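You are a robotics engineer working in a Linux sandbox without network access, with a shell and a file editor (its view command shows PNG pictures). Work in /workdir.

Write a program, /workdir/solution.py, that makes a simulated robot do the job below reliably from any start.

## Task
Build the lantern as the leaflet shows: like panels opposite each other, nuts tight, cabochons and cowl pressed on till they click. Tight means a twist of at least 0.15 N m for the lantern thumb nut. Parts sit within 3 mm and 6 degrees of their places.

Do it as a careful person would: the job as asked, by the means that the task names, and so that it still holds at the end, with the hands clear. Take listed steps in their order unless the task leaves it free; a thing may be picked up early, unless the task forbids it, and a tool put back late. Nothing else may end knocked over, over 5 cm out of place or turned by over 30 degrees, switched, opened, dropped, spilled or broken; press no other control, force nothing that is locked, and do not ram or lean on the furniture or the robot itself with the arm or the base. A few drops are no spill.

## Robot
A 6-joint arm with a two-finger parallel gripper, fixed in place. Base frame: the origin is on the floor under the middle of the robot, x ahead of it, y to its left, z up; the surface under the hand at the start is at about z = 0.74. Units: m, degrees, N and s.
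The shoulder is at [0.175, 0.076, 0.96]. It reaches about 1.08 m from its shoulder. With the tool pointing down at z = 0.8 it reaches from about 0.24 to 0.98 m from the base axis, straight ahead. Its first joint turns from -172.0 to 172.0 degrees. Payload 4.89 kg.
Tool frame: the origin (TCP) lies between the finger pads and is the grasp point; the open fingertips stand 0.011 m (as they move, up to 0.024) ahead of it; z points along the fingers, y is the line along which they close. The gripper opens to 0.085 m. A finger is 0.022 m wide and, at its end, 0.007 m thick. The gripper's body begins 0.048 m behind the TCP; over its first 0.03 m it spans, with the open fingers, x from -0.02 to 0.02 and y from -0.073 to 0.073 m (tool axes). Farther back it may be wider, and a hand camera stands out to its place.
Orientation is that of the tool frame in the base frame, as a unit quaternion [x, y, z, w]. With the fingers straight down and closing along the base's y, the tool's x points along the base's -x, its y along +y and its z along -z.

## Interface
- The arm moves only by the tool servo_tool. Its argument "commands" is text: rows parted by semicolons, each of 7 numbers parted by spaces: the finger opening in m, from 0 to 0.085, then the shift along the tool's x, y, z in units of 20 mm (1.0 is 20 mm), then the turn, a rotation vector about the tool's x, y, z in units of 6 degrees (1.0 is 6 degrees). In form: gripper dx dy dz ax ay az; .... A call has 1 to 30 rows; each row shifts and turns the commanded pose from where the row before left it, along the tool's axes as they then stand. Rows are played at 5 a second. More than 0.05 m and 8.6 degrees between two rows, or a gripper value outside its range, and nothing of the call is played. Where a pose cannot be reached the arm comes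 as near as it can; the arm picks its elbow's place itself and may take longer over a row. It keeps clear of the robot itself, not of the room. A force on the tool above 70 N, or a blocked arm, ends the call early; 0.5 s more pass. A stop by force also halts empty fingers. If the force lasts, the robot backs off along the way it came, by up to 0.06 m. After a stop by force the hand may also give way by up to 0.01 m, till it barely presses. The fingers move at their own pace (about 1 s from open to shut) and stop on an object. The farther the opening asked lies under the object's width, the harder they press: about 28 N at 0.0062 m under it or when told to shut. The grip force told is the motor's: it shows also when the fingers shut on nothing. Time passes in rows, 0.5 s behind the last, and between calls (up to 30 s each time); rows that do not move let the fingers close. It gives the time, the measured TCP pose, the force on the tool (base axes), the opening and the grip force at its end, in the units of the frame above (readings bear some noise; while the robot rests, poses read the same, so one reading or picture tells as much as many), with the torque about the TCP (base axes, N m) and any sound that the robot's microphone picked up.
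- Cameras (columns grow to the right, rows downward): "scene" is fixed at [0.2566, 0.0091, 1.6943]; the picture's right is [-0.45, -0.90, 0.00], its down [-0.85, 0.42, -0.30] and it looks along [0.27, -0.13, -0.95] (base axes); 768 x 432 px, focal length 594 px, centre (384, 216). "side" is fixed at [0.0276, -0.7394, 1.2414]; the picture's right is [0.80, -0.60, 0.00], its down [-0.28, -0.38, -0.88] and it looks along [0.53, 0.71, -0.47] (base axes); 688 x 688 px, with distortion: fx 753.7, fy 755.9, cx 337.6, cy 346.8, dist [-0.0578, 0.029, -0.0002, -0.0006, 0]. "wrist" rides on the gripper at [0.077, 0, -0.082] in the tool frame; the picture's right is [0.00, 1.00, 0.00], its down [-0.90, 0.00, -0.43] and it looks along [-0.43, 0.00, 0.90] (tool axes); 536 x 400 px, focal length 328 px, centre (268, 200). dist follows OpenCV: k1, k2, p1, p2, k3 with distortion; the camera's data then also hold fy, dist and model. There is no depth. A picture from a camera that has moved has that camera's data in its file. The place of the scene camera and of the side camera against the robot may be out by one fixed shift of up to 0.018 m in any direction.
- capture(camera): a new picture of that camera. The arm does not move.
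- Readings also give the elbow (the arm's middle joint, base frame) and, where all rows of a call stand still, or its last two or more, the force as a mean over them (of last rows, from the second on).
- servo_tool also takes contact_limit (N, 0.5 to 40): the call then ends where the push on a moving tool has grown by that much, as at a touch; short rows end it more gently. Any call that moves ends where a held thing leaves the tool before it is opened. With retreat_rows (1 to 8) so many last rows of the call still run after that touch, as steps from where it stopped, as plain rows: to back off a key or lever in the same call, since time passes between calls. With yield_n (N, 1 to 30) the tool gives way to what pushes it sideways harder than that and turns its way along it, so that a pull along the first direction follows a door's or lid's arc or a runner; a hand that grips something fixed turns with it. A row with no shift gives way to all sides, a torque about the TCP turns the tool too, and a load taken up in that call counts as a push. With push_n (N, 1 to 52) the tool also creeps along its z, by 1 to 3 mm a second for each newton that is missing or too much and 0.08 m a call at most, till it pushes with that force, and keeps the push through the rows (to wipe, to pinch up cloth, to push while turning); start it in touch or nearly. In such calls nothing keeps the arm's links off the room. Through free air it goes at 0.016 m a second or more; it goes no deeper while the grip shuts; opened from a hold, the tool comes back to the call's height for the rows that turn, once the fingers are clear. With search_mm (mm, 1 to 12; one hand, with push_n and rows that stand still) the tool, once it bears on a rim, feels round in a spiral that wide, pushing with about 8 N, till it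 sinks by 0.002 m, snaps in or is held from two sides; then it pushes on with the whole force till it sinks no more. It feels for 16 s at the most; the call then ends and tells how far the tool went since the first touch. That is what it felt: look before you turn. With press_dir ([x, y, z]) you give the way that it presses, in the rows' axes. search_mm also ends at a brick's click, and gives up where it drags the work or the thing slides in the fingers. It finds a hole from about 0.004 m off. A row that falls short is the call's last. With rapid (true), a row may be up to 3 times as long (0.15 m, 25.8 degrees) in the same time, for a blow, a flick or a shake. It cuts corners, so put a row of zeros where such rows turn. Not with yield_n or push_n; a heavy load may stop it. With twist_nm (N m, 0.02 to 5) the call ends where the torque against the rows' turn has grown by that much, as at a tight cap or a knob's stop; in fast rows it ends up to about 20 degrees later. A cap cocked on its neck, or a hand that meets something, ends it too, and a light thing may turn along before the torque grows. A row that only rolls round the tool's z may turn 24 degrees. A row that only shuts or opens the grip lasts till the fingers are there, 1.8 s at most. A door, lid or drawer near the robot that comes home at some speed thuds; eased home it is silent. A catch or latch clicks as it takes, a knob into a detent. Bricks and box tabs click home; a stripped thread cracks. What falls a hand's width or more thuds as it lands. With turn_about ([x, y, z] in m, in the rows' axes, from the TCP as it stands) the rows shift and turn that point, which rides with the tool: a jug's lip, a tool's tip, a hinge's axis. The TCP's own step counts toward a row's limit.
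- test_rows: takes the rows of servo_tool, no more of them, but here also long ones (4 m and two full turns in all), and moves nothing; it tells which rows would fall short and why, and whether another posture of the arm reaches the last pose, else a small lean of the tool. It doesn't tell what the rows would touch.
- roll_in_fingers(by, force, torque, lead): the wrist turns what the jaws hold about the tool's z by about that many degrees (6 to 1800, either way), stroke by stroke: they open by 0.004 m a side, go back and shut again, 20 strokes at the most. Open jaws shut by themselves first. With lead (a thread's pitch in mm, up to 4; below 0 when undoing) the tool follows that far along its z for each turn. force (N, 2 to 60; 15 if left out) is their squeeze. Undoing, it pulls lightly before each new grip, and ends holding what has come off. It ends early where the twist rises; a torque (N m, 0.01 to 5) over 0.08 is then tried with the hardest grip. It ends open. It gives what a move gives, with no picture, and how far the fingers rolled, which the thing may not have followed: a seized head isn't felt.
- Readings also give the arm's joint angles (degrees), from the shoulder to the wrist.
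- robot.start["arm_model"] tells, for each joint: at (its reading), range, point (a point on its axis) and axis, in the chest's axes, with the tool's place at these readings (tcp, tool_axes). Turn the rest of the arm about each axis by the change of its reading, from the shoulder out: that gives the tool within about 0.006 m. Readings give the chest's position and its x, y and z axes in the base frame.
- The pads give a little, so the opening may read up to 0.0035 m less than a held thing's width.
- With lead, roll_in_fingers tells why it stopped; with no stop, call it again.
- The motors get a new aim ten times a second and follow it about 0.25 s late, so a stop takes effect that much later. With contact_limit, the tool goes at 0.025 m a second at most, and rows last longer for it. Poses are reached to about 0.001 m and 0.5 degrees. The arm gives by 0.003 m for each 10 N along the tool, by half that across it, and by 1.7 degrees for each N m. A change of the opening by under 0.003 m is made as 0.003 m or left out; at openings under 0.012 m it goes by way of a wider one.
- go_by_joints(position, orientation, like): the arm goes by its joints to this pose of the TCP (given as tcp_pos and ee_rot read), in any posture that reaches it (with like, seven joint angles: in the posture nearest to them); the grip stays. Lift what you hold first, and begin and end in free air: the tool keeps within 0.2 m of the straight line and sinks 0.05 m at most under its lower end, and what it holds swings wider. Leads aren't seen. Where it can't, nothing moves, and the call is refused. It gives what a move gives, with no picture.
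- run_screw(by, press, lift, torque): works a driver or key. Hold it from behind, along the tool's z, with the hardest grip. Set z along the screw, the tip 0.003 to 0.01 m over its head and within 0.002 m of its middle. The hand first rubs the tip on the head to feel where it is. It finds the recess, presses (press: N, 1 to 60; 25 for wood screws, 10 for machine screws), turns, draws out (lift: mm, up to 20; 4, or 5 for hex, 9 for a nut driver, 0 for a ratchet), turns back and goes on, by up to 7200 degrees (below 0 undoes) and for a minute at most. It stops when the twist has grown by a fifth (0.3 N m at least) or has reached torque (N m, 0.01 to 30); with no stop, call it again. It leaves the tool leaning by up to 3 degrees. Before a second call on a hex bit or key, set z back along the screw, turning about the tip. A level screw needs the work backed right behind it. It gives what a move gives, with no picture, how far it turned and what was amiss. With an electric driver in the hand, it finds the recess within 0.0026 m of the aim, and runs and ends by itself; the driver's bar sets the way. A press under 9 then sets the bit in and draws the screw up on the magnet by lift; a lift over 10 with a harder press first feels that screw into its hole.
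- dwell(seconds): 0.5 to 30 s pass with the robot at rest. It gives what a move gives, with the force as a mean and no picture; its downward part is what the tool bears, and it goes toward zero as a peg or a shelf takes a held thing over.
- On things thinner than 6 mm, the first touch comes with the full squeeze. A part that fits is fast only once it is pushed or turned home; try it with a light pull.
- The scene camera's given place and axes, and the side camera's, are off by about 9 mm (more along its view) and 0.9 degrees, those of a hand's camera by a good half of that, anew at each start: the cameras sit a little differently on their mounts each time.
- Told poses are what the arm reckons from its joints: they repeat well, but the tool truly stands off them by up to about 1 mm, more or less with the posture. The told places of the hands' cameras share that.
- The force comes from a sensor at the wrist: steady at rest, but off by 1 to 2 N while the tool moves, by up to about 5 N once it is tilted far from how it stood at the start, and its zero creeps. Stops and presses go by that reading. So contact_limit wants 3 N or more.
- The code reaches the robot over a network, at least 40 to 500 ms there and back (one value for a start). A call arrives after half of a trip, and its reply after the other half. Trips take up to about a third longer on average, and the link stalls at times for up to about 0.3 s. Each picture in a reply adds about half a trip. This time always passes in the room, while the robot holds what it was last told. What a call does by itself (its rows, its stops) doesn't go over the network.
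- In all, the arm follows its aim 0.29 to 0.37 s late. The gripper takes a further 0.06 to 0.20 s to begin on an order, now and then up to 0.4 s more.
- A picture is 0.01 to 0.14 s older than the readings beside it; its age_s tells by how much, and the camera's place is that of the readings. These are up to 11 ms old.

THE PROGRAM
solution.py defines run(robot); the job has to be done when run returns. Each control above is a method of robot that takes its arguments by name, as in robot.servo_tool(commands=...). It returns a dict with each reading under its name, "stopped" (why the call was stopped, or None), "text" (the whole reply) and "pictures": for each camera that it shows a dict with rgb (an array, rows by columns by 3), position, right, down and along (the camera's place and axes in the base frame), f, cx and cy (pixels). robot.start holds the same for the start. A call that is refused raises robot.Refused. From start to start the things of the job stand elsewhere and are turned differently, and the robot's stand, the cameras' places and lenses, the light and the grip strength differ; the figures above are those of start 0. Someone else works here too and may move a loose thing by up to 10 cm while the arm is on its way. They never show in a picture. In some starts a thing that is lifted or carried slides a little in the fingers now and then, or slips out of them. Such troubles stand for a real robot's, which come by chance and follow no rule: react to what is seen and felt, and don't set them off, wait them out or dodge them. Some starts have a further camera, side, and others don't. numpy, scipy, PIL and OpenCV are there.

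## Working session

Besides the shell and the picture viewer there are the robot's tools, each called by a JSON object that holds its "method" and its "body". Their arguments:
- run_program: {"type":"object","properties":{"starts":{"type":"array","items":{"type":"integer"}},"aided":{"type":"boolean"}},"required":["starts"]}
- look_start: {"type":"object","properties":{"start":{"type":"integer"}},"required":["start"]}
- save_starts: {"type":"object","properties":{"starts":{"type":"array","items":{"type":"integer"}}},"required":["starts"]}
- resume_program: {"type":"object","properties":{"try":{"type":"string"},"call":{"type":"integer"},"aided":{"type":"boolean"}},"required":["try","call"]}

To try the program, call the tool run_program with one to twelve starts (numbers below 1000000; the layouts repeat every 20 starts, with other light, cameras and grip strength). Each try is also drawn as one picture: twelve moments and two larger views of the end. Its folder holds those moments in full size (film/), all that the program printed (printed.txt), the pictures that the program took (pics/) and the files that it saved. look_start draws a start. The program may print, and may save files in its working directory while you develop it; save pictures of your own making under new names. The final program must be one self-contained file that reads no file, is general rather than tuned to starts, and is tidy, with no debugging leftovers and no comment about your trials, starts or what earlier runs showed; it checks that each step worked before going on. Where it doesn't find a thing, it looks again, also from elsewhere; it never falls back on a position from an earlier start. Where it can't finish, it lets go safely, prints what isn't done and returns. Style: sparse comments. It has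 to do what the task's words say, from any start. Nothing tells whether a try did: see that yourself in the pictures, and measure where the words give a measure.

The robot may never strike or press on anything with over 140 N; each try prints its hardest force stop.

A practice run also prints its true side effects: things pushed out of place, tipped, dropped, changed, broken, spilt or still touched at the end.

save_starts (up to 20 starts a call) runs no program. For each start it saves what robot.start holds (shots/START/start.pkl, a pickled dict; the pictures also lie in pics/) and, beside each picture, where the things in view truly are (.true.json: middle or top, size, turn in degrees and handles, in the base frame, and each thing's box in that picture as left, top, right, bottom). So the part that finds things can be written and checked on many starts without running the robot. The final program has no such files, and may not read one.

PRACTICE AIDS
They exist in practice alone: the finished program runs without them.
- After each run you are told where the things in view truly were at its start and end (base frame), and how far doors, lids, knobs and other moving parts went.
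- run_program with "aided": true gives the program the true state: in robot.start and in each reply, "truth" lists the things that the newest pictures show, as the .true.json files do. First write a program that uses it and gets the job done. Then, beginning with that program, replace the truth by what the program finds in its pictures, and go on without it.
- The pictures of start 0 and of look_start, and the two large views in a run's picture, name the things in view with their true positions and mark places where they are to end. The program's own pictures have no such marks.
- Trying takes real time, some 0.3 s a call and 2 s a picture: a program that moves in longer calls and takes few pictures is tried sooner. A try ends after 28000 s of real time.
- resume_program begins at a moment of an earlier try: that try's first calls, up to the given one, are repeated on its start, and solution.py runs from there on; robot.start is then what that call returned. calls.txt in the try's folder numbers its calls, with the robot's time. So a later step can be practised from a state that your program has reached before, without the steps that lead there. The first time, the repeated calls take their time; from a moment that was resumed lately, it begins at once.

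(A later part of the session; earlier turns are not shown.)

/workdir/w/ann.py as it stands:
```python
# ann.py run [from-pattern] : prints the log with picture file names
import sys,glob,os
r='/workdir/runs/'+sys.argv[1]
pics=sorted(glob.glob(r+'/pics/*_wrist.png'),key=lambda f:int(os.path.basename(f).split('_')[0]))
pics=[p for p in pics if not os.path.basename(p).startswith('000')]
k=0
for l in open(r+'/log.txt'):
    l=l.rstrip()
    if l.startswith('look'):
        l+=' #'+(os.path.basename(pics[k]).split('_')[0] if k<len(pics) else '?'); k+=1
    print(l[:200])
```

View /workdir/runs/014_start2/film.png

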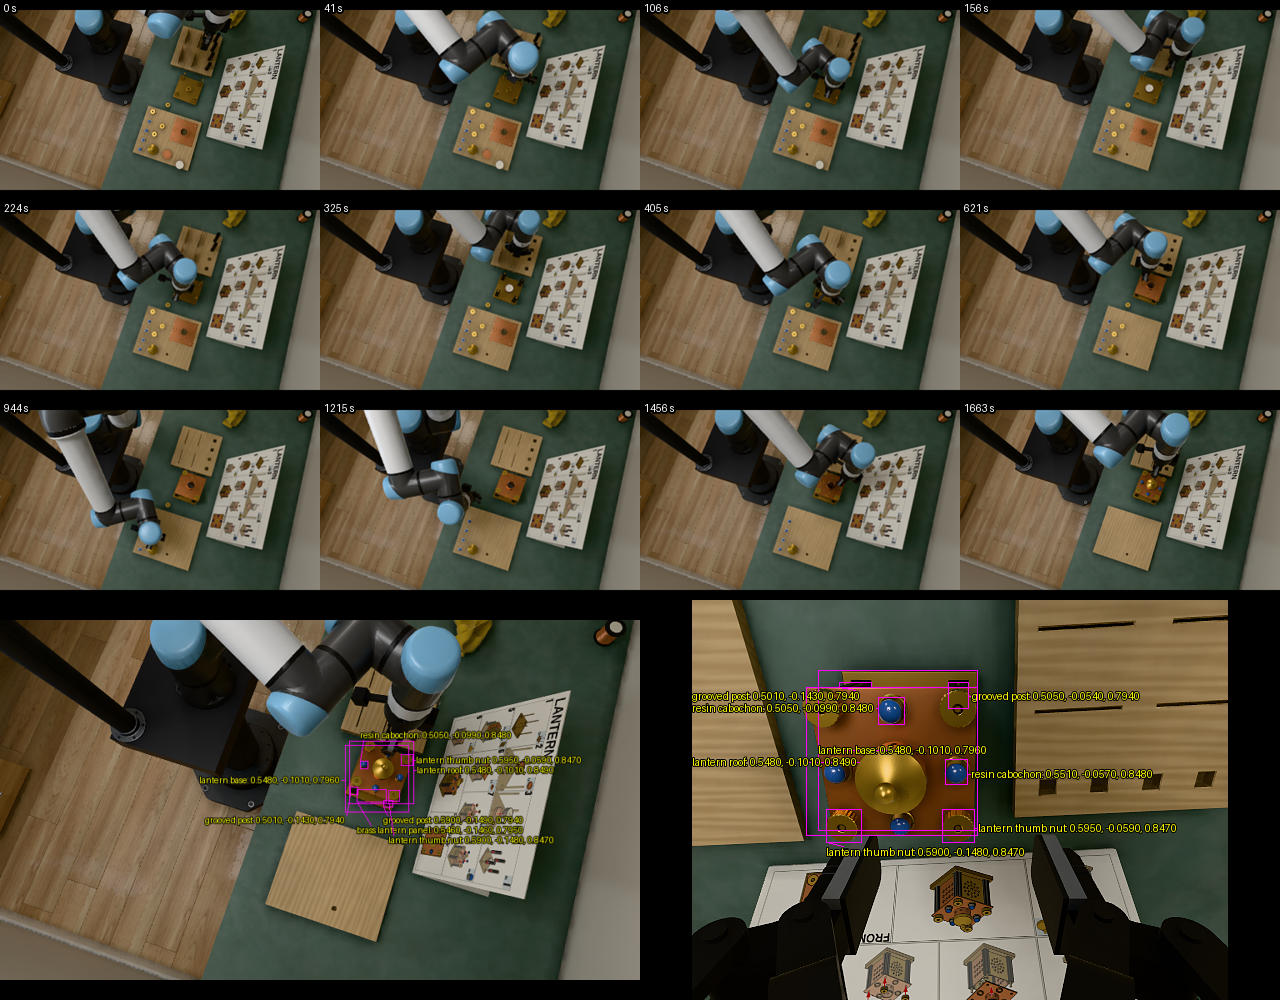

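{"method": "run_program", "body": {"starts": [34,36,37,38,23,24,25,26,27,28,29,30]}}

```text
start 34: the program ran to its end; ended at 1851 s after 556 calls; force stops 1, the hardest at 70 N; side effects: none; picture: runs/015_start34/film.png
truly, at the start (base frame, m): lantern base middle [0.693, -0.204, 0.796], turned 175.0 degrees; grooved post middle [0.717, 0.141, 0.788], turned -91.0 degrees; grooved post middle [0.716, 0.087, 0.788], turned -91.0 degrees; grooved post middle [0.715, 0.033, 0.788], turned -91.0 degrees; grooved post middle [0.714, -0.021, 0.788], turned -91.0 degrees; brass lantern panel middle [0.566, 0.119, 0.785], turned -91.0 degrees; brass lantern panel middle [0.635, 0.004, 0.785], turned -91.0 degrees; copper lantern panel middle [0.565, 0.005, 0.785], turned -91.0 degrees; copper lantern panel middle [0.636, 0.118, 0.785], turned -91.0 degrees; candle cup middle [0.642, -0.487, 0.754], turned -89.0 degrees; tea light middle [0.72, -0.486, 0.762], turned -89.0 degrees; lantern roof middle [0.686, -0.36, 0.765], turned -89.0 degrees; lantern thumb nut middle [0.575, -0.314, 0.761], turned -89.0 degrees; resin cabochon middle [0.51, -0.366, 0.762], turned -89.0 degrees; lantern thumb nut middle [0.593, -0.365, 0.761], turned 81.0 degrees; resin cabochon middle [0.533, -0.406, 0.762], turned -56.0 degrees
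truly, at the end (base frame, m): lantern base middle [0.694, -0.204, 0.796], turned 176.0 degrees; grooved post middle [0.742, -0.162, 0.794], turned -94.0 degrees; grooved post middle [0.737, -0.252, 0.794], turned -94.0 degrees; grooved post middle [0.647, -0.246, 0.794], turned -94.0 degrees; grooved post middle [0.652, -0.156, 0.794], turned -93.0 degrees; brass lantern panel middle [0.692, -0.249, 0.795], turned -4.0 degrees; brass lantern panel middle [0.698, -0.159, 0.795], turned -4.0 degrees; copper lantern panel middle [0.65, -0.202, 0.795], turned -94.0 degrees; copper lantern panel middle [0.74, -0.208, 0.795], turned -94.0 degrees; candle cup middle [0.694, -0.205, 0.776], turned -92.0 degrees; tea light middle [0.693, -0.204, 0.786], turned -92.0 degrees; lantern roof middle [0.694, -0.205, 0.849], turned -93.0 degrees; lantern thumb nut middle [0.652, -0.157, 0.847], turned -112.0 degrees; resin cabochon middle [0.697, -0.161, 0.848], turned -2.0 degrees; lantern thumb nut middle [0.736, -0.252, 0.847], turned 49.0 degrees; resin cabochon middle [0.65, -0.202, 0.849], turned -59.0 degrees
Setback: the panel is not where it was
Setback: the cabochon did not click
Setback: the cabochon did not click
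Setback: the cabochon did not click
Setback: the cabochon did not click
Setback: the cabochon did not click
Setback: the cabochon did not click
Setback: the cabochon did not click
Setback: the cabochon did not click
Setback: the cabochon did not click
Stopped: the cabochon could not be fitted
Not fitted: cabochon, cabochon, cowl

start 36: the program ran to its end; ended at 1090 s after 556 calls; force stops 0; side effects: none; picture: runs/015_start36/film.png
truly, at the start (base frame, m): lantern base middle [0.641, -0.207, 0.796], turned 66.0 degrees; grooved post middle [0.627, 0.095, 0.788], turned -90.0 degrees; grooved post middle [0.628, 0.041, 0.788], turned -90.0 degrees; grooved post middle [0.628, -0.013, 0.788], turned -90.0 degrees; grooved post middle [0.629, -0.067, 0.788], turned -90.0 degrees; brass lantern panel middle [0.478, 0.07, 0.785], turned -90.0 degrees; brass lantern panel middle [0.549, -0.044, 0.785], turned -90.0 degrees; copper lantern panel middle [0.479, -0.044, 0.785], turned -90.0 degrees; copper lantern panel middle [0.548, 0.07, 0.785], turned -90.0 degrees; candle cup middle [0.591, -0.54, 0.754], turned -91.0 degrees; tea light middle [0.669, -0.541, 0.762], turned -91.0 degrees; lantern roof middle [0.638, -0.415, 0.765], turned -91.0 degrees; lantern thumb nut middle [0.529, -0.366, 0.761], turned -91.0 degrees; resin cabochon middle [0.462, -0.416, 0.762], turned -91.0 degrees; lantern thumb nut middle [0.528, -0.42, 0.761], turned -91.0 degrees; resin cabochon middle [0.462, -0.463, 0.762], turned -91.0 degrees
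truly, at the end (base frame, m): lantern base middle [0.641, -0.207, 0.796], turned 66.0 degrees; grooved post middle [0.664, -0.266, 0.794], turned -114.0 degrees; grooved post middle [0.669, 0.041, 0.764], turned -92.0 degrees; grooved post middle [0.582, -0.229, 0.794], turned -115.0 degrees; grooved post middle [0.619, -0.147, 0.794], turned -114.0 degrees; brass lantern panel middle [0.478, 0.07, 0.785], turned -90.0 degrees; brass lantern panel middle [0.549, -0.044, 0.785], turned -90.0 degrees; copper lantern panel middle [0.479, -0.044, 0.785], turned -90.0 degrees; copper lantern panel middle [0.548, 0.07, 0.785], turned -90.0 degrees; candle cup middle [0.642, -0.207, 0.776], turned -99.0 degrees; tea light middle [0.642, -0.207, 0.786], turned -85.0 degrees; lantern roof middle [0.638, -0.415, 0.765], turned -91.0 degrees; lantern thumb nut middle [0.529, -0.366, 0.761], turned -91.0 degrees; resin cabochon middle [0.462, -0.416, 0.762], turned -91.0 degrees; lantern thumb nut middle [0.528, -0.42, 0.761], turned -91.0 degrees; resin cabochon middle [0.462, -0.463, 0.762], turned -91.0 degrees
Setback: stopped in row 4: the held thing left the tool; the commanded pose is now the measured one
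Setback: stopped in row 5: the held thing left the tool; the commanded pose is now the measured one
Setback: no post was found
Setback: the post is not where it was
Setback: no post was found
Setback: the post is not where it was
Setback: no post was found
Setback: the post is not where it was
Setback: the post is not where it was
Setback: no post was found
Setback: no post was found
Stopped: the post could not be fitted
Not fitted: post, panel, panel, panel, panel, roof, thumb nut, thumb nut, thumb nut, thumb nut, cabochon, cabochon, cabochon, cabochon, cowl

start 37: the program ran to its end; ended at 1434 s after 433 calls; force stops 0; side effects: none; picture: runs/015_start37/film.png
truly, at the start (base frame, m): lantern base middle [0.62, -0.154, 0.796], turned 175.0 degrees; grooved post middle [0.645, 0.188, 0.788], turned -90.0 degrees; grooved post middle [0.645, 0.134, 0.788], turned -90.0 degrees; grooved post middle [0.645, 0.08, 0.788], turned -90.0 degrees; grooved post middle [0.646, 0.026, 0.788], turned -90.0 degrees; brass lantern panel middle [0.495, 0.164, 0.785], turned -90.0 degrees; brass lantern panel middle [0.566, 0.05, 0.785], turned -90.0 degrees; copper lantern panel middle [0.496, 0.05, 0.785], turned -90.0 degrees; copper lantern panel middle [0.565, 0.164, 0.785], turned -90.0 degrees; candle cup middle [0.592, -0.438, 0.754], turned -90.0 degrees; tea light middle [0.67, -0.438, 0.762], turned -90.0 degrees; lantern roof middle [0.638, -0.312, 0.765], turned -90.0 degrees; lantern thumb nut middle [0.544, -0.259, 0.761], turned -90.0 degrees; resin cabochon middle [0.462, -0.315, 0.762], turned -90.0 degrees; lantern thumb nut middle [0.528, -0.318, 0.761], turned -90.0 degrees; resin cabochon middle [0.462, -0.362, 0.762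], turned -90.0 degrees
truly, at the end (base frame, m): lantern base middle [0.62, -0.154, 0.796], turned 175.0 degrees; grooved post middle [0.669, -0.112, 0.794], turned -95.0 degrees; grooved post middle [0.661, -0.202, 0.794], turned -95.0 degrees; grooved post middle [0.572, -0.194, 0.794], turned -96.0 degrees; grooved post middle [0.579, -0.105, 0.794], turned -95.0 degrees; brass lantern panel middle [0.617, -0.198, 0.795], turned -5.0 degrees; brass lantern panel middle [0.624, -0.109, 0.795], turned -5.0 degrees; copper lantern panel middle [0.576, -0.15, 0.795], turned -95.0 degrees; copper lantern panel middle [0.665, -0.158, 0.795], turned -95.0 degrees; candle cup middle [0.621, -0.154, 0.776], turned -95.0 degrees; tea light middle [0.621, -0.153, 0.786], turned -95.0 degrees; lantern roof middle [0.621, -0.153, 0.849], turned -95.0 degrees; lantern thumb nut middle [0.579, -0.105, 0.847], turned -102.0 degrees; resin cabochon middle [0.625, -0.109, 0.848], turned -95.0 degrees; lantern thumb nut middle [0.571, -0.195, 0.847], turned -109.0 degrees; resin cabochon middle [0.577, -0.149, 0.848], turned -95.0 degrees
The lantern is built.

start 38: the program ran to its end; ended at 1433 s after 428 calls; force stops 0; side effects: none; picture: runs/015_start38/film.png
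truly, at the start (base frame, m): lantern base middle [0.531, -0.166, 0.796], turned 53.0 degrees; grooved post middle [0.593, 0.143, 0.788], turned -89.0 degrees; grooved post middle [0.595, 0.09, 0.788], turned -89.0 degrees; grooved post middle [0.596, 0.036, 0.788], turned -89.0 degrees; grooved post middle [0.597, -0.018, 0.788], turned -89.0 degrees; brass lantern panel middle [0.444, 0.116, 0.785], turned -89.0 degrees; brass lantern panel middle [0.517, 0.003, 0.785], turned -89.0 degrees; copper lantern panel middle [0.447, 0.002, 0.785], turned -89.0 degrees; copper lantern panel middle [0.514, 0.117, 0.785], turned -89.0 degrees; candle cup middle [0.536, -0.48, 0.754], turned -93.0 degrees; tea light middle [0.613, -0.484, 0.762], turned -93.0 degrees; lantern roof middle [0.588, -0.356, 0.765], turned -93.0 degrees; lantern thumb nut middle [0.481, -0.303, 0.761], turned -93.0 degrees; resin cabochon middle [0.42, -0.36, 0.762], turned -4.0 degrees; lantern thumb nut middle [0.478, -0.357, 0.761], turned -93.0 degrees; resin cabochon middle [0.445, -0.398, 0.762], turned 51.0 degrees
truly, at the end (base frame, m): lantern base middle [0.53, -0.166, 0.796], turned 53.0 degrees; grooved post middle [0.593, -0.157, 0.794], turned -127.0 degrees; grooved post middle [0.539, -0.229, 0.794], turned -127.0 degrees; grooved post middle [0.467, -0.175, 0.794], turned -127.0 degrees; grooved post middle [0.521, -0.103, 0.794], turned -127.0 degrees; brass lantern panel middle [0.503, -0.202, 0.795], turned -37.0 degrees; brass lantern panel middle [0.557, -0.13, 0.795], turned -37.0 degrees; copper lantern panel middle [0.495, -0.14, 0.795], turned -127.0 degrees; copper lantern panel middle [0.566, -0.193, 0.795], turned -127.0 degrees; candle cup middle [0.53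, -0.167, 0.776], turned -100.0 degrees; tea light middle [0.531, -0.167, 0.786], turned -100.0 degrees; lantern roof middle [0.53, -0.166, 0.849], turned -127.0 degrees; lantern thumb nut middle [0.521, -0.103, 0.847], turned -119.0 degrees; resin cabochon middle [0.556, -0.131, 0.848], turned 79.0 degrees; lantern thumb nut middle [0.539, -0.229, 0.847], turned -136.0 degrees; resin cabochon middle [0.495, -0.14, 0.848], turned 43.0 degrees
The lantern is built.

start 23: the program ran to its end; ended at 1561 s after 430 calls; force stops 0; side effects: none; picture: runs/015_start23/film.png
truly, at the start (base frame, m): lantern base middle [0.624, -0.242, 0.796], turned 88.0 degrees; grooved post middle [0.714, 0.079, 0.788], turned -95.0 degrees; grooved post middle [0.709, 0.026, 0.788], turned -95.0 degrees; grooved post middle [0.704, -0.028, 0.788], turned -95.0 degrees; grooved post middle [0.699, -0.082, 0.788], turned -95.0 degrees; brass lantern panel middle [0.562, 0.069, 0.785], turned -95.0 degrees; brass lantern panel middle [0.621, -0.051, 0.785], turned -95.0 degrees; copper lantern panel middle [0.552, -0.044, 0.785], turned -95.0 degrees; copper lantern panel middle [0.632, 0.063, 0.785], turned -95.0 degrees; candle cup middle [0.637, -0.554, 0.754], turned -91.0 degrees; tea light middle [0.715, -0.555, 0.762], turned -91.0 degrees; lantern roof middle [0.686, -0.429, 0.765], turned -91.0 degrees; lantern thumb nut middle [0.587, -0.368, 0.761], turned 33.0 degrees; resin cabochon middle [0.505, -0.461, 0.762], turned -9.0 degrees; lantern thumb nut middle [0.6, -0.443, 0.761], turned -178.0 degrees; resin cabochon middle [0.558, -0.447, 0.762], turned -126.0 degrees
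truly, at the end (base frame, m): lantern base middle [0.624, -0.243, 0.796], turned 88.0 degrees; grooved post middle [0.67, -0.199, 0.794], turned -92.0 degrees; grooved post middle [0.668, -0.289, 0.794], turned -92.0 degrees; grooved post middle [0.578, -0.287, 0.794], turned -91.0 degrees; grooved post middle [0.581, -0.197, 0.794], turned -92.0 degrees; brass lantern panel middle [0.624, -0.288, 0.795], turned 178.0 degrees; brass lantern panel middle [0.626, -0.198, 0.795], turned 178.0 degrees; copper lantern panel middle [0.579, -0.242, 0.795], turned -92.0 degrees; copper lantern panel middle [0.67, -0.244, 0.795], turned -91.0 degrees; candle cup middle [0.625, -0.243, 0.776], turned -93.0 degrees; tea light middle [0.625, -0.243, 0.786], turned -93.0 degrees; lantern roof middle [0.625, -0.243, 0.849], turned -92.0 degrees; lantern thumb nut middle [0.581, -0.196, 0.847], turned 0.0 degrees; resin cabochon middle [0.581, -0.242, 0.848], turned -11.0 degrees; lantern thumb nut middle [0.578, -0.286, 0.847], turned 100.0 degrees; resin cabochon middle [0.626, -0.199, 0.848], turned -37.0 degrees
The lantern is built.

start 24: the program ran to its end; ended at 1476 s after 442 calls; force stops 0; side effects: none; picture: runs/015_start24/film.png
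truly, at the start (base frame, m): lantern base middle [0.463, -0.089, 0.796], turned 25.0 degrees; grooved post middle [0.577, 0.237, 0.788], turned -91.0 degrees; grooved post middle [0.576, 0.183, 0.788], turned -91.0 degrees; grooved post middle [0.575, 0.129, 0.788], turned -91.0 degrees; grooved post middle [0.574, 0.075, 0.788], turned -91.0 degrees; brass lantern panel middle [0.427, 0.216, 0.785], turned -91.0 degrees; brass lantern panel middle [0.495, 0.1, 0.785], turned -91.0 degrees; copper lantern panel middle [0.425, 0.102, 0.785], turned -91.0 degrees; copper lantern panel middle [0.497, 0.214, 0.785], turned -91.0 degrees; candle cup middle [0.492, -0.388, 0.754], turned -90.0 degrees; tea light middle [0.571, -0.361, 0.762], turned 151.0 degrees; lantern roof middle [0.538, -0.262, 0.765], turned -90.0 degrees; lantern thumb nut middle [0.428, -0.214, 0.761], turned -90.0 degrees; resin cabochon middle [0.362, -0.265, 0.762], turned -90.0 degrees; lantern thumb nut middle [0.428, -0.268, 0.761], turned -90.0 degrees; resin cabochon middle [0.362, -0.312, 0.762], turned -90.0 degrees
truly, at the end (base frame, m): lantern base middle [0.463, -0.089, 0.796], turned 26.0 degrees; grooved post middle [0.523, -0.109, 0.794], turned -64.0 degrees; grooved post middle [0.442, -0.149, 0.794], turned -65.0 degrees; grooved post middle [0.403, -0.068, 0.794], turned -64.0 degrees; grooved post middle [0.484, -0.029, 0.794], turned -64.0 degrees; brass lantern panel middle [0.423, -0.108, 0.795], turned -65.0 degrees; brass lantern panel middle [0.504, -0.069, 0.795], turned -64.0 degrees; copper lantern panel middle [0.445, -0.048, 0.795], turned -154.0 degrees; copper lantern panel middle [0.483, -0.129, 0.795], turned -154.0 degrees; candle cup middle [0.463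, -0.088, 0.776], turned -94.0 degrees; tea light middle [0.463, -0.089, 0.786], turned 149.0 degrees; lantern roof middle [0.464, -0.089, 0.849], turned -64.0 degrees; lantern thumb nut middle [0.484, -0.028, 0.847], turned -107.0 degrees; resin cabochon middle [0.503, -0.07, 0.848], turned -95.0 degrees; lantern thumb nut middle [0.403, -0.068, 0.847], turned -134.0 degrees; resin cabochon middle [0.445, -0.049, 0.848], turned 175.0 degrees
Setback: stopped in row 5: the held thing left the tool; the commanded pose is now the measured one
The lantern is built.

start 25: the program ran to its end; ended at 1436 s after 437 calls; force stops 0; side effects: none; picture: runs/015_start25/film.png
truly, at the start (base frame, m): lantern base middle [0.525, -0.104, 0.796], turned -74.0 degrees; grooved post middle [0.606, 0.196, 0.788], turned -90.0 degrees; grooved post middle [0.606, 0.142, 0.788], turned -90.0 degrees; grooved post middle [0.606, 0.088, 0.788], turned -90.0 degrees; grooved post middle [0.606, 0.034, 0.788], turned -90.0 degrees; brass lantern panel middle [0.456, 0.172, 0.785], turned -90.0 degrees; brass lantern panel middle [0.526, 0.058, 0.785], turned -90.0 degrees; copper lantern panel middle [0.456, 0.058, 0.785], turned -90.0 degrees; copper lantern panel middle [0.526, 0.172, 0.785], turned -90.0 degrees; candle cup middle [0.542, -0.438, 0.754], turned -90.0 degrees; tea light middle [0.62, -0.438, 0.762], turned -90.0 degrees; lantern roof middle [0.588, -0.312, 0.765], turned -90.0 degrees; lantern thumb nut middle [0.478, -0.264, 0.761], turned -90.0 degrees; resin cabochon middle [0.412, -0.315, 0.762], turned -90.0 degrees; lantern thumb nut middle [0.497, -0.362, 0.761], turned 1.0 degrees; resin cabochon middle [0.412, -0.362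, 0.762], turned -90.0 degrees
truly, at the end (base frame, m): lantern base middle [0.525, -0.104, 0.796], turned -73.0 degrees; grooved post middle [0.581, -0.134, 0.794], turned -73.0 degrees; grooved post middle [0.494, -0.16, 0.794], turned -74.0 degrees; grooved post middle [0.469, -0.073, 0.794], turned -74.0 degrees; grooved post middle [0.555, -0.048, 0.794], turned -73.0 degrees; brass lantern panel middle [0.482, -0.117, 0.795], turned -74.0 degrees; brass lantern panel middle [0.569, -0.09, 0.795], turned -73.0 degrees; copper lantern panel middle [0.513, -0.061, 0.795], turned -164.0 degrees; copper lantern panel middle [0.538, -0.147, 0.795], turned -163.0 degrees; candle cup middle [0.525, -0.104, 0.776], turned -88.0 degrees; tea light middle [0.524, -0.104, 0.786], turned -87.0 degrees; lantern roof middle [0.525, -0.103, 0.849], turned -73.0 degrees; lantern thumb nut middle [0.494, -0.16, 0.847], turned -127.0 degrees; resin cabochon middle [0.567, -0.091, 0.848], turned -88.0 degrees; lantern thumb nut middle [0.469, -0.074, 0.847], turned -36.0 degrees; resin cabochon middle [0.512, -0.061, 0.848], turned -178.0 degrees
Setback: the thumb nut is not where it was
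The lantern is built.

start 26: the program ran to its end; ended at 1456 s after 464 calls; force stops 0; side effects: none; picture: runs/015_start26/film.png
truly, at the start (base frame, m): lantern base middle [0.657, -0.122, 0.796], turned 119.0 degrees; grooved post middle [0.689, 0.183, 0.788], turned -94.0 degrees; grooved post middle [0.686, 0.129, 0.788], turned -94.0 degrees; grooved post middle [0.682, 0.075, 0.788], turned -94.0 degrees; grooved post middle [0.679, 0.021, 0.788], turned -94.0 degrees; brass lantern panel middle [0.538, 0.168, 0.785], turned -94.0 degrees; brass lantern panel middle [0.601, 0.05, 0.785], turned -94.0 degrees; copper lantern panel middle [0.531, 0.054, 0.785], turned -94.0 degrees; copper lantern panel middle [0.608, 0.164, 0.785], turned -94.0 degrees; candle cup middle [0.642, -0.438, 0.754], turned -90.0 degrees; tea light middle [0.72, -0.438, 0.762], turned -90.0 degrees; lantern roof middle [0.688, -0.312, 0.765], turned -90.0 degrees; lantern thumb nut middle [0.578, -0.264, 0.761], turned -90.0 degrees; resin cabochon middle [0.512, -0.315, 0.762], turned -90.0 degrees; lantern thumb nut middle [0.52, -0.466, 0.761], turned 175.0 degrees; resin cabochon middle [0.512, -0.362, 0.762], turned -90.0 degrees
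truly, at the end (base frame, m): lantern base middle [0.657, -0.122, 0.796], turned 119.0 degrees; grooved post middle [0.719, -0.139, 0.794], turned -61.0 degrees; grooved post middle [0.64, -0.183, 0.794], turned -61.0 degrees; grooved post middle [0.596, -0.105, 0.794], turned -60.0 degrees; grooved post middle [0.675, -0.061, 0.794], turned -60.0 degrees; brass lantern panel middle [0.619, -0.144, 0.795], turned -61.0 degrees; brass lantern panel middle [0.697, -0.1, 0.795], turned -61.0 degrees; copper lantern panel middle [0.636, -0.083, 0.795], turned -151.0 degrees; copper lantern panel middle [0.68, -0.161, 0.795], turned -151.0 degrees; candle cup middle [0.657, -0.122, 0.776], turned -46.0 degrees; tea light middle [0.658, -0.122, 0.786], turned -92.0 degrees; lantern roof middle [0.657, -0.122, 0.849], turned -61.0 degrees; lantern thumb nut middle [0.675, -0.061, 0.847], turned -116.0 degrees; resin cabochon middle [0.696, -0.101, 0.848], turned -91.0 degrees; lantern thumb nut middle [0.718, -0.139, 0.847], turned 151.0 degrees; resin cabochon middle [0.619, -0.143, 0.848], turned -92.0 degrees
Setback: stopped in row 6: the held thing left the tool; the commanded pose is now the measured one
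Setback: stopped in row 7: the held thing left the tool; the commanded pose is now the measured one
The lantern is built.

start 27: the program ran to its end; ended at 746 s after 471 calls; force stops 0; side effects: none; picture: runs/015_start27/film.png
truly, at the start (base frame, m): lantern base middle [0.667, -0.206, 0.796], turned -176.0 degrees; grooved post middle [0.737, 0.087, 0.788], turned -99.0 degrees; grooved post middle [0.728, 0.034, 0.788], turned -99.0 degrees; grooved post middle [0.719, -0.02, 0.788], turned -99.0 degrees; grooved post middle [0.71, -0.073, 0.788], turned -99.0 degrees; brass lantern panel middle [0.585, 0.088, 0.785], turned -99.0 degrees; brass lantern panel middle [0.635, -0.036, 0.785], turned -99.0 degrees; copper lantern panel middle [0.566, -0.025, 0.785], turned -99.0 degrees; copper lantern panel middle [0.654, 0.076, 0.785], turned -99.0 degrees; candle cup middle [0.692, -0.538, 0.754], turned -90.0 degrees; tea light middle [0.774, -0.569, 0.762], turned -35.0 degrees; lantern roof middle [0.738, -0.392, 0.765], turned 109.0 degrees; lantern thumb nut middle [0.628, -0.364, 0.761], turned -90.0 degrees; resin cabochon middle [0.562, -0.415, 0.762], turned -90.0 degrees; lantern thumb nut middle [0.633, -0.406, 0.761], turned 46.0 degrees; resin cabochon middle [0.562, -0.462, 0.762], turned -90.0 degrees
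truly, at the end (base frame, m): lantern base middle [0.667, -0.206, 0.796], turned -176.0 degrees; grooved post middle [0.737, 0.087, 0.788], turned -99.0 degrees; grooved post middle [0.728, 0.034, 0.788], turned -99.0 degrees; grooved post middle [0.719, -0.02, 0.788], turned -99.0 degrees; grooved post middle [0.71, -0.073, 0.788], turned -99.0 degrees; brass lantern panel middle [0.585, 0.088, 0.785], turned -99.0 degrees; brass lantern panel middle [0.635, -0.036, 0.785], turned -99.0 degrees; copper lantern panel middle [0.566, -0.025, 0.785], turned -99.0 degrees; copper lantern panel middle [0.654, 0.076, 0.785], turned -99.0 degrees; candle cup middle [0.666, -0.206, 0.776], turned -86.0 degrees; tea light middle [0.774, -0.569, 0.762], turned -35.0 degrees; lantern roof middle [0.738, -0.392, 0.765], turned 109.0 degrees; lantern thumb nut middle [0.628, -0.364, 0.761], turned -90.0 degrees; resin cabochon middle [0.562, -0.415, 0.762], turned -90.0 degrees; lantern thumb nut middle [0.633, -0.406, 0.761], turned 46.0 degrees; resin cabochon middle [0.562, -0.462, 0.762], turned -90.0 degrees
Setback: no tea light was found
Setback: no tea light was found
Setback: no tea light was found
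Setback: no tea light was found
Setback: no tea light was found
Setback: no tea light was found
Setback: no tea light was found
Setback: no tea light was found
Setback: no tea light was found
Stopped: the tea light could not be fitted
Not fitted: tea light, post, post, post, post, panel, panel, panel, panel, roof, thumb nut, thumb nut, thumb nut, thumb nut, cabochon, cabochon, cabochon, cabochon, cowl

start 28: the program ran to its end; ended at 773 s after 468 calls; force stops 0; side effects: none; picture: runs/015_start28/film.png
truly, at the start (base frame, m): lantern base middle [0.704, -0.262, 0.796], turned -119.0 degrees; grooved post middle [0.745, 0.04, 0.788], turned -96.0 degrees; grooved post middle [0.739, -0.014, 0.788], turned -96.0 degrees; grooved post middle [0.733, -0.068, 0.788], turned -96.0 degrees; grooved post middle [0.727, -0.121, 0.788], turned -96.0 degrees; brass lantern panel middle [0.593, 0.032, 0.785], turned -96.0 degrees; brass lantern panel middle [0.65, -0.089, 0.785], turned -96.0 degrees; copper lantern panel middle [0.58, -0.081, 0.785], turned -96.0 degrees; copper lantern panel middle [0.663, 0.025, 0.785], turned -96.0 degrees; candle cup middle [0.69, -0.586, 0.754], turned -89.0 degrees; tea light middle [0.768, -0.585, 0.762], turned -89.0 degrees; lantern roof middle [0.735, -0.46, 0.765], turned -89.0 degrees; lantern thumb nut middle [0.624, -0.413, 0.761], turned -89.0 degrees; resin cabochon middle [0.583, -0.484, 0.762], turned -11.0 degrees; lantern thumb nut middle [0.625, -0.467, 0.761], turned -89.0 degrees; resin cabochon middle [0.572, -0.526, 0.762], turned 71.0 degrees
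truly, at the end (base frame, m): lantern base middle [0.704, -0.262, 0.796], turned -119.0 degrees; grooved post middle [0.745, 0.04, 0.788], turned -96.0 degrees; grooved post middle [0.739, -0.014, 0.788], turned -96.0 degrees; grooved post middle [0.733, -0.068, 0.788], turned -96.0 degrees; grooved post middle [0.727, -0.121, 0.788], turned -96.0 degrees; brass lantern panel middle [0.593, 0.032, 0.785], turned -96.0 degrees; brass lantern panel middle [0.65, -0.089, 0.785], turned -96.0 degrees; copper lantern panel middle [0.58, -0.081, 0.785], turned -96.0 degrees; copper lantern panel middle [0.663, 0.025, 0.785], turned -96.0 degrees; candle cup middle [0.705, -0.262, 0.776], turned -88.0 degrees; tea light middle [0.768, -0.585, 0.762], turned -89.0 degrees; lantern roof middle [0.735, -0.46, 0.765], turned -89.0 degrees; lantern thumb nut middle [0.624, -0.413, 0.761], turned -89.0 degrees; resin cabochon middle [0.583, -0.484, 0.762], turned -11.0 degrees; lantern thumb nut middle [0.625, -0.467, 0.761], turned -89.0 degrees; resin cabochon middle [0.572, -0.526, 0.762], turned 71.0 degrees
Setback: no tea light was found
Setback: no tea light was found
Setback: no tea light was found
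Setback: no tea light was found
Setback: no tea light was found
Setback: no tea light was found
Setback: no tea light was found
Setback: no tea light was found
Setback: no tea light was found
Stopped: the tea light could not be fitted
Not fitted: tea light, post, post, post, post, panel, panel, panel, panel, roof, thumb nut, thumb nut, thumb nut, thumb nut, cabochon, cabochon, cabochon, cabochon, cowl

start 29: the program ran to its end; ended at 1475 s after 428 calls; force stops 0; side effects: none; picture: runs/015_start29/film.png
truly, at the start (base frame, m): lantern base middle [0.543, -0.076, 0.796], turned -111.0 degrees; grooved post middle [0.579, 0.243, 0.788], turned -97.0 degrees; grooved post middle [0.572, 0.19, 0.788], turned -97.0 degrees; grooved post middle [0.565, 0.136, 0.788], turned -97.0 degrees; grooved post middle [0.559, 0.082, 0.788], turned -97.0 degrees; brass lantern panel middle [0.427, 0.238, 0.785], turned -97.0 degrees; brass lantern panel middle [0.483, 0.116, 0.785], turned -97.0 degrees; copper lantern panel middle [0.413, 0.125, 0.785], turned -97.0 degrees; copper lantern panel middle [0.497, 0.229, 0.785], turned -97.0 degrees; candle cup middle [0.542, -0.383, 0.754], turned -87.0 degrees; tea light middle [0.61, -0.364, 0.762], turned -32.0 degrees; lantern roof middle [0.582, -0.255, 0.765], turned -87.0 degrees; lantern thumb nut middle [0.472, -0.197, 0.761], turned -151.0 degrees; resin cabochon middle [0.441, -0.336, 0.762], turned 81.0 degrees; lantern thumb nut middle [0.473, -0.266, 0.761], turned -87.0 degrees; resin cabochon middle [0.409, -0.313, 0.762], turned -87.0 degrees
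truly, at the end (base frame, m): lantern base middle [0.543, -0.075, 0.796], turned -111.0 degrees; grooved post middle [0.601, -0.049, 0.794], turned -111.0 degrees; grooved post middle [0.57, -0.133, 0.794], turned -111.0 degrees; grooved post middle [0.485, -0.101, 0.794], turned -111.0 degrees; grooved post middle [0.517, -0.017, 0.794], turned -111.0 degrees; brass lantern panel middle [0.528, -0.117, 0.795], turned -21.0 degrees; brass lantern panel middle [0.56, -0.033, 0.795], turned -21.0 degrees; copper lantern panel middle [0.501, -0.059, 0.795], turned -111.0 degrees; copper lantern panel middle [0.586, -0.091, 0.795], turned -111.0 degrees; candle cup middle [0.543, -0.075, 0.776], turned -93.0 degrees; tea light middle [0.544, -0.075, 0.786], turned -38.0 degrees; lantern roof middle [0.543, -0.074, 0.849], turned -111.0 degrees; lantern thumb nut middle [0.517, -0.017, 0.847], turned 4.0 degrees; resin cabochon middle [0.501, -0.059, 0.848], turned 61.0 degrees; lantern thumb nut middle [0.485, -0.101, 0.847], turned -109.0 degrees; resin cabochon middle [0.558, -0.033, 0.848], turned -3.0 degrees
The lantern is built.

start 30: the program ran to its end; ended at 1666 s after 559 calls; force stops 0; side effects: none; picture: runs/015_start30/film.png
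truly, at the start (base frame, m): lantern base middle [0.588, -0.176, 0.796], turned -142.0 degrees; grooved post middle [0.604, 0.146, 0.788], turned -95.0 degrees; grooved post middle [0.599, 0.092, 0.788], turned -95.0 degrees; grooved post middle [0.594, 0.039, 0.788], turned -95.0 degrees; grooved post middle [0.589, -0.015, 0.788], turned -95.0 degrees; brass lantern panel middle [0.453, 0.136, 0.785], turned -95.0 degrees; brass lantern panel middle [0.512, 0.016, 0.785], turned -95.0 degrees; copper lantern panel middle [0.443, 0.022, 0.785], turned -95.0 degrees; copper lantern panel middle [0.523, 0.13, 0.785], turned -95.0 degrees; candle cup middle [0.542, -0.488, 0.754], turned -90.0 degrees; tea light middle [0.62, -0.461, 0.762], turned -27.0 degrees; lantern roof middle [0.588, -0.362, 0.765], turned -90.0 degrees; lantern thumb nut middle [0.478, -0.314, 0.761], turned -90.0 degrees; resin cabochon middle [0.444, -0.438, 0.762], turned 103.0 degrees; lantern thumb nut middle [0.488, -0.378, 0.761], turned -72.0 degrees; resin cabochon middle [0.412, -0.412, 0.762], turned -90.0 degrees
truly, at the end (base frame, m): lantern base middle [0.588, -0.176, 0.796], turned -142.0 degrees; grooved post middle [0.651, -0.184, 0.794], turned -142.0 degrees; grooved post middle [0.581, -0.239, 0.794], turned -52.0 degrees; grooved post middle [0.525, -0.169, 0.794], turned -142.0 degrees; grooved post middle [0.596, -0.113, 0.794], turned -52.0 degrees; brass lantern panel middle [0.553, -0.204, 0.795], turned 128.0 degrees; brass lantern panel middle [0.623, -0.148, 0.795], turned -52.0 degrees; copper lantern panel middle [0.561, -0.141, 0.795], turned -142.0 degrees; copper lantern panel middle [0.616, -0.211, 0.795], turned -142.0 degrees; candle cup middle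 [0.588, -0.176, 0.776], turned -96.0 degrees; tea light middle [0.588, -0.176, 0.786], turned -34.0 degrees; lantern roof middle [0.589, -0.177, 0.849], turned -142.0 degrees; lantern thumb nut middle [0.595, -0.113, 0.847], turned -137.0 degrees; resin cabochon middle [0.561, -0.142, 0.849], turned 6.0 degrees; lantern thumb nut middle [0.525, -0.169, 0.847], turned -93.0 degrees; resin cabochon middle [0.623, -0.149, 0.849], turned -97.0 degrees
Setback: the cabochon did not click
Setback: the cabochon did not click
Setback: the cabochon did not click
Setback: the cabochon did not click
Setback: the cabochon did not click
Setback: the cabochon did not click
Setback: the cabochon did not click
Setback: the cabochon did not click
Setback: the cabochon did not click
Setback: the cabochon did not click
Stopped: the cabochon could not be fitted
Not fitted: cabochon, cowl
```

```bash
cd /workdir/w; python ann.py 015_start34 | grep -v "^look" | awk '/== cabochon/,0' | cut -c1-200 | head -80; echo; python ann.py 015_start30 | grep -v "^look" | awk '/== cabochon/,0' | cut -c1-200 | head -100
```

```text
== cabochon 1407.8
  confirm cabochon [ 510.36 -365.36  752.94] [-0.01  0.11  0.  ] 0.0 0.0 0.71
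  confirm cabochon [ 510.26 -365.31  752.92] [-0.1   0.05 -0.02] 0.0 0.0 0.66
  at grasp [-0.46  0.61  0.13] [ 0.11 -0.23] 28
  held [-0.37  0.   28.68] 16.0 38.7
  hold 0.34 1.5 0.44
  lantern [ 694.79 -204.67  753.08] 86.63 [ 0.   -0.45] 0.19 0.62
  over [ 0.15  0.21 10.64] [86.63  0.  ]
  lowered 0.9 [-0.13  0.41] [-1.  -0.7  0.4] stopped in row 10: the force on the tool changed b
  pushed 17 {} [-0.23  0.61 -0.8 ] [-4.6  1.1 16.8]
  height 0.24 [-1.2 -0.7  1.9]
  pushed 24 {} [ 0.   0.  -0.1] [-6.   1.9 23.8]
  height 0.24 [-1.2 -0.6  1.9]
  pushed 30 {'search_mm': 2.5} [-1.1  0.1 -0.2] [ 0.3 -0.7  0.8]  stopped in row 8: it sank and bears again, or is held from t
  height 0.04 [ 0.3 -0.7  0.8]
  lantern [ 694.45 -204.27  753.08] 86.57 [-0.34  0.4 ] -0.06 0.66
  in place -1.0 0.65 0.64
== cabochon 1463.8
  confirm cabochon [ 533.92 -405.63  752.95] [-0.23 -0.87 -0.  ] 0.0 0.0 0.69
  confirm cabochon [ 533.85 -405.53  752.92] [-0.07  0.1  -0.03] 0.0 0.0 0.65
  at grasp [ 0.45 -0.07  0.23] [0.12 0.23] 28
  held [ 0.35  0.   28.68] 15.6 38.7
  hold 0.35 1.5 0.42
  lantern [ 694.73 -203.83  753.08] 86.59 [0.27 0.44] 0.02 0.61
  over [ 0.04 -0.57 10.24] [-3.41  0.  ]
  lowered 0.9 [0.22 0.22] [-0.7 -1.2  0.4] stopped in row 10: the force on the tool changed b
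  pushed 17 {} [ 0.12  0.02 -0.9 ] [-4.2  1.1 17.6]
  height 0.14 [-0.9 -1.   2.3]
  pushed 24 {} [ 0.   0.  -0.1] [-5.8  1.7 24.4]
  height 0.14 [-1.1 -1.2  2.5]
  pushed 30 {'search_mm': 2.5} [-1.3 -0.6  0. ] [-0.3 -1.2  1.7]  stopped in row 8: it sank and bears again, or is held from t
  height 0.14 [-0.3 -1.2  1.7]
  lantern [ 694.8  -203.88  753.08] 86.55 [ 0.07 -0.05] -0.04 0.63
  in place 1.0 0.62 0.61
== cabochon 1516.2
  confirm cabochon [ 511.43 -459.8   753.03] [-0.38 -0.52 -0.  ] 0.0 0.0 0.69
  confirm cabochon [ 511.36 -459.95  752.99] [-0.07 -0.15 -0.03] 0.0 0.0 0.67
  at grasp [ 0.64  0.35 -0.34] [ 0.34 -0.12] 28
  held [ 0.69  0.   28.01] 16.0 38.7
  hold 0.44 0.5 0.46
  lantern [ 694.79 -204.31  753.08] 86.52 [-0.   -0.43] -0.03 0.66
  over [ 0.19 -0.23  9.51] [-3.48  0.  ]
  lowered 2.4 [-0.3   0.08] [-1.3 -0.3 -0.2] stopped in row 7: the force on the tool changed by
  pushed 17 {} [-0.2   0.18 -1.5 ] [-7.4  1.2 17.1]
  height 1.11 [-1.5 -0.6  2.5]
  pushed 24 {} [ 0.   0.  -0.2] [-6.1  2.2 25. ]
  height 1.11 [-1.7 -0.7  2.3]
  pushed 30 {'search_mm': 2.5} [-0.9  0.1 -0.2] [-0.6 -0.9  1.8]  stopped in row 8: it sank and bears again, or is held from t
  height 0.91 [-0.6 -0.9  1.8]
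SETBACK the cabochon did not click 1566.5
  hold 0.47 0.5 0.47
  lantern [ 695.06 -204.37  753.08] 86.47 [ 0.27 -0.06] -0.05 0.66
  over [-0.24  0.13 10.41] [-3.53  0.  ]
  lowered 1.0 [-0.42  0.06] [-0.9 -0.9  0.5] stopped in row 10: the force on the tool changed b
  pushed 17 {} [-0.42 -0.04 -0.2 ] [-4.3  1.1 16.7]
  height 0.91 [-1.4 -0.7  2.2]
  pushed 24 {} [ 0.   0.  -0.1] [-5.5  2.1 23. ]
  height 0.91 [-1.1 -0.8  2.5]
  pushed 30 {'search_mm': 2.5} [-0.5  0.1  0.1] [-0.6 -0.8  2.4]  stopped in row 8: it sank and bears again, or is held from t
  height 1.01 [-0.6 -0.8  2.4]
SETBACK the cabochon did not click 1602.3
  hold 0.44 0.5 0.45
  lantern [ 694.98 -204.59  753.08] 86.6 [-0.09 -0.23] 0.13 0.68
  over [-0.15 -0.04 10.31] [-3.4  0. ]
  lowered 1.0 [-0.38  0.18] [-0.3 -0.9 -0.3] stopped in row 10: the force on the tool changed b
  pushed 17 {} [-0.38  0.18 -0.2 ] [-3.7  1.3 16.5]
  height 0.91 [-1.4 -0.2  3.7]
  pushed 24 {} [ 0.   0.  -0.1] [-5.6  2.3 24.7]
  height 0.91 [-0.9 -0.7  2.3]
  pushed 30 {'search_mm': 2.5} [-1.   0.3 -0.1] [-0.3 -0.9  2. ]  stopped in row 8: it sank and bears again, or is held from t
  height 0.81 [-0.3 -0.9  2. ]
SETBACK the cabochon did not click 1634.3
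  hold 0.44 0.5 0.45
  lantern [ 695.04 -204.63  753.08] 86.53 [ 0.07 -0.04] -0.07 0.67
  over [ 0.03 -0.11  9.91] [-3.47  0.  ]
  lowered 2.2 [-0.28  0.45] [-1.8 -0.7 -0.5] stopped in row 8: the force on the tool changed by
  pushed 17 {} [-0.28  0.35 -1.4 ] [-1.6 -1.   1. ]  stopped in row 3: the force on the tool passed its limit at
  height 0.81 [-1.6 -1.   1. ]
  pushed 24 {} [ 0.   0.  -0.1] [-6.1  2.3 24.7]
  height 0.81 [-1.8 -0.6  4. ]

== cabochon 1220.0
  confirm cabochon [ 411.61 -412.54  753.47] [ 0.26 -0.19  0.  ] 0.0 0.0 0.69
  confirm cabochon [ 411.66 -412.65  753.42] [ 0.04 -0.11 -0.05] 0.0 0.0 0.66
  at grasp [-0.36 -0.25 -0.27] [45.03 -0.21] 28
  held [-0.35  0.   28.28] 16.0 40.6
  hold 0.33 1.0 0.38
  lantern [ 587.91 -176.74  753.43] 38.47 [0.72 0.12] 0.14 0.64
  over [ 0.01 -0.12  9.49] [38.47  0.  ]
  lowered 1.2 [ 0.41 -0.26] [-0.3 -1.   0.5] stopped in row 9: the force on the tool changed by
  pushed 17 {} [ 0.51 -0.46 -0.9 ] [-4.   0.9 16.1]
  height 0.99 [-1.1 -0.4  3. ]
  pushed 24 {} [ 0.   0.2 -0.6] [-5.4  1.4 23.7]
  height 0.49 [-0.6 -0.3  3.7]
  pushed 30 {'search_mm': 2.5} [-1.2 -0.5  0.1] [ 0.2 -1.7  2.5]  stopped in row 8: it sank and bears again, or is held from t
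  height 0.6 [ 0.2 -1.7  2.5]
  lantern [ 588.23 -176.94  753.43] 38.44 [ 0.32 -0.2 ] -0.04 0.67
  in place 1.5 0.6 0.58
== cabochon 1269.3
  confirm cabochon [ 443.77 -438.77  753.39] [ 0.15 -0.64 -0.  ] 0.0 0.0 0.71
  confirm cabochon [ 443.67 -438.79  753.32] [-0.1  -0.02 -0.07] 0.0 0.0 0.68
  at grasp [ 1.23 -0.11  0.13] [45.03 -0.04] 28
  held [ 0.81  0.   28.68] 15.6 40.6
  hold 0.47 -1.0 0.49
  lantern [ 588.38 -176.85  753.43] 38.37 [0.15 0.09] -0.07 0.64
  over [-0.06 -0.31  9.89] [-51.63   0.  ]
  lowered 1.0 [-0.13  0.14] [-0.5 -0.7  0.6] stopped in row 9: the force on the tool changed by
  pushed 17 {} [ 0.17  0.34 -1.  ] [-3.9  1.2 17.2]
  height -0.01 [-1.3 -0.3  3.5]
  pushed 24 {} [0. 0. 0.] [-6.1  2.2 25.6]
  height 0.09 [-0.6 -1.4  0.8]
  pushed 30 {'search_mm': 2.5} [-1.2  0.4  1.2] [ 0.5 -0.5  1. ]  stopped in row 8: it sank and bears again, or is held from t
  height 1.28 [ 0.5 -0.5  1. ]
SETBACK the cabochon did not click 1310.9
  hold 0.51 -1.0 0.53
  lantern [ 588.48 -177.03  753.43] 38.19 [ 0.11 -0.18] -0.18 0.65
  over [ 0.03 -0.12 10.49] [-51.81   0.  ]
  lowered 1.3 [0.01 0.24] [-0.7 -0.5 -0.3] stopped in row 9: the force on the tool changed by
  pushed 17 {} [ 0.21  0.24 -1.3 ] [-2.7  0.8 16.9]
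  height 0.1 [-1.2 -0.6  3. ]
  pushed 24 {} [ 0.1 -0.1 -0.1] [-5.4  2.5 25.2]
  height 0.1 [-0.7 -1.2  0.4]
  pushed 30 {'search_mm': 2.5} [-1.   0.2  0.1] [-0.7 -0.8  1.6]  stopped in row 8: it sank and bears again, or is held from t
  height 0.18 [-0.7 -0.8  1.6]
  lantern [ 588.07 -177.45  753.43] 38.38 [-0.41 -0.42] 0.19 0.73
  in place 1.5 0.7 0.67
== cabochon 1340.4
  confirm cabochon [ 411.36 -459.55  753.36] [-0.18 -0.58 -0.01] 0.0 0.0 0.72
  confirm cabochon [ 412.04 -459.56  753.35] [ 0.68 -0.01 -0.01] 0.0 0.0 0.67
  at grasp [ 0.46  0.26 -0.4 ] [45.28  0.19] 28
  held [ 0.5   0.   28.15] 16.0 40.8
  hold 0.4 1.0 0.43
  lantern [ 588.18 -176.87  753.43] 38.21 [0.11 0.58] -0.17 0.68
  over [-0.01 -0.32 10.52] [38.21  0.  ]
  lowered 1.2 [-0.   -0.16] [-1.1 -0.1  4.9]
  pushed 17 {} [ 0.5  -0.36  2.52] [-3.9  1.8 17.2] snap
  height 0.72 [-1.4 -0.1  3.5]
  lantern [ 588.22 -176.55  753.43] 37.94 [0.04 0.32] -0.27 0.7
  in place -0.5 0.6 0.6
== cabochon 1373.8
  confirm cabochon [ 411.68 -506.43  753.38] [ 0.04 -0.41  0.  ] 0.0 0.0 0.68
  confirm cabochon [ 411.53 -506.35  753.39] [-0.15  0.07  0.01] 0.0 0.0 0.68
  at grasp [ 0.47  0.15 -0.64] [45.03 -0.04] 28
  held [ 0.45  0.   27.81] 16.0 39.8
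  hold 0.49 0.5 0.49
  lantern [ 588.04 -176.76  753.43] 38.52 [-0.18 -0.21] 0.58 0.67
  over [ 0.07 -0.56  9.36] [-51.48   0.  ]
  lowered 1.1 [0.03 0.02] [-0.6 -0.7 -0.1] stopped in row 9: the force on the tool changed by
  pushed 17 {} [ 0.13  0.02 -0.2 ] [-4.1  1.3 15.9]
  height 0.96 [-1.3 -0.2  3.1]
  pushed 24 {} [ 0.   0.1 -0.1] [-5.3  2.7 23.6]
  height 0.96 [-1.  -0.4  3.4]
  pushed 30 {'search_mm': 2.5} [-1.1  0.6  0.1] [-0.9 -0.6  2.3]  stopped in row 8: it sank and bears again, or is held from t
  height 1.06 [-0.9 -0.6  2.3]
SETBACK the cabochon did not click 1417.4
  hold 0.51 -0.5 0.54
  lantern [ 588.05 -176.9   753.43] 38.33 [ 0.   -0.14] -0.19 0.68
  over [ 0.58 -0.53  9.76] [-51.67   0.  ]
  lowered 1.0 [-0.11  0.24] [-0.9 -0.1  4.3]
  pushed 17 {} [-0.01  0.24  2.66] [-3.9  1.7 18.5]
  height 0.96 [-0.8 -0.5  3. ]
  pushed 24 {} [ 0.   0.1 -0.1] [-4.8  2.7 23.6]
  height 0.96 [-1.1 -0.4  3.6]
  pushed 30 {'search_mm': 2.5} [ 0.6 -0.1  0.1] [-1.1  0.1  2. ]  stopped in row 8: it sank and bears again, or is held from t
  height 1.07 [-1.1  0.1  2. ]
SETBACK the cabochon did not click 1444.5
  hold 0.47 -1.0 0.52
  lantern [ 588.14 -177.21  753.43] 38.21 [ 0.09 -0.31] -0.12 0.69
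  over [-0.03 -0.06 10.36] [-51.79   0.  ]
  lowered 0.9 [-0.02  0.17] [-1.3  0.5  5.1]
  pushed 17 {} [-0.02  0.17  2.56] [-4.7  1.7 18.3]
  height 0.86 [-1.1 -0.2  3.6]
  pushed 24 {} [-0.1  0.  -0.1] [-5.5  2.8 24. ]
  height 0.86 [-1.  -0.3  4. ]
  pushed 30 {'search_mm': 2.5} [-0.7  0.7  0.3] [-0.9 -0.4  2.3]  stopped in row 8: it sank and bears again, or is held from t
  height 1.16 [-0.9 -0.4  2.3]
SETBACK the cabochon did not click 1471.8
  hold 0.54 0.0 0.54
  lantern [ 587.88 -176.99  753.43] 38.4 [-0.26  0.22] 0.18 0.69
  over [-0.09  0.53  9.56] [-51.6   0. ]
  lowered 1.0 [0.26 0.16] [-1.2 -0.2  4.6]
```

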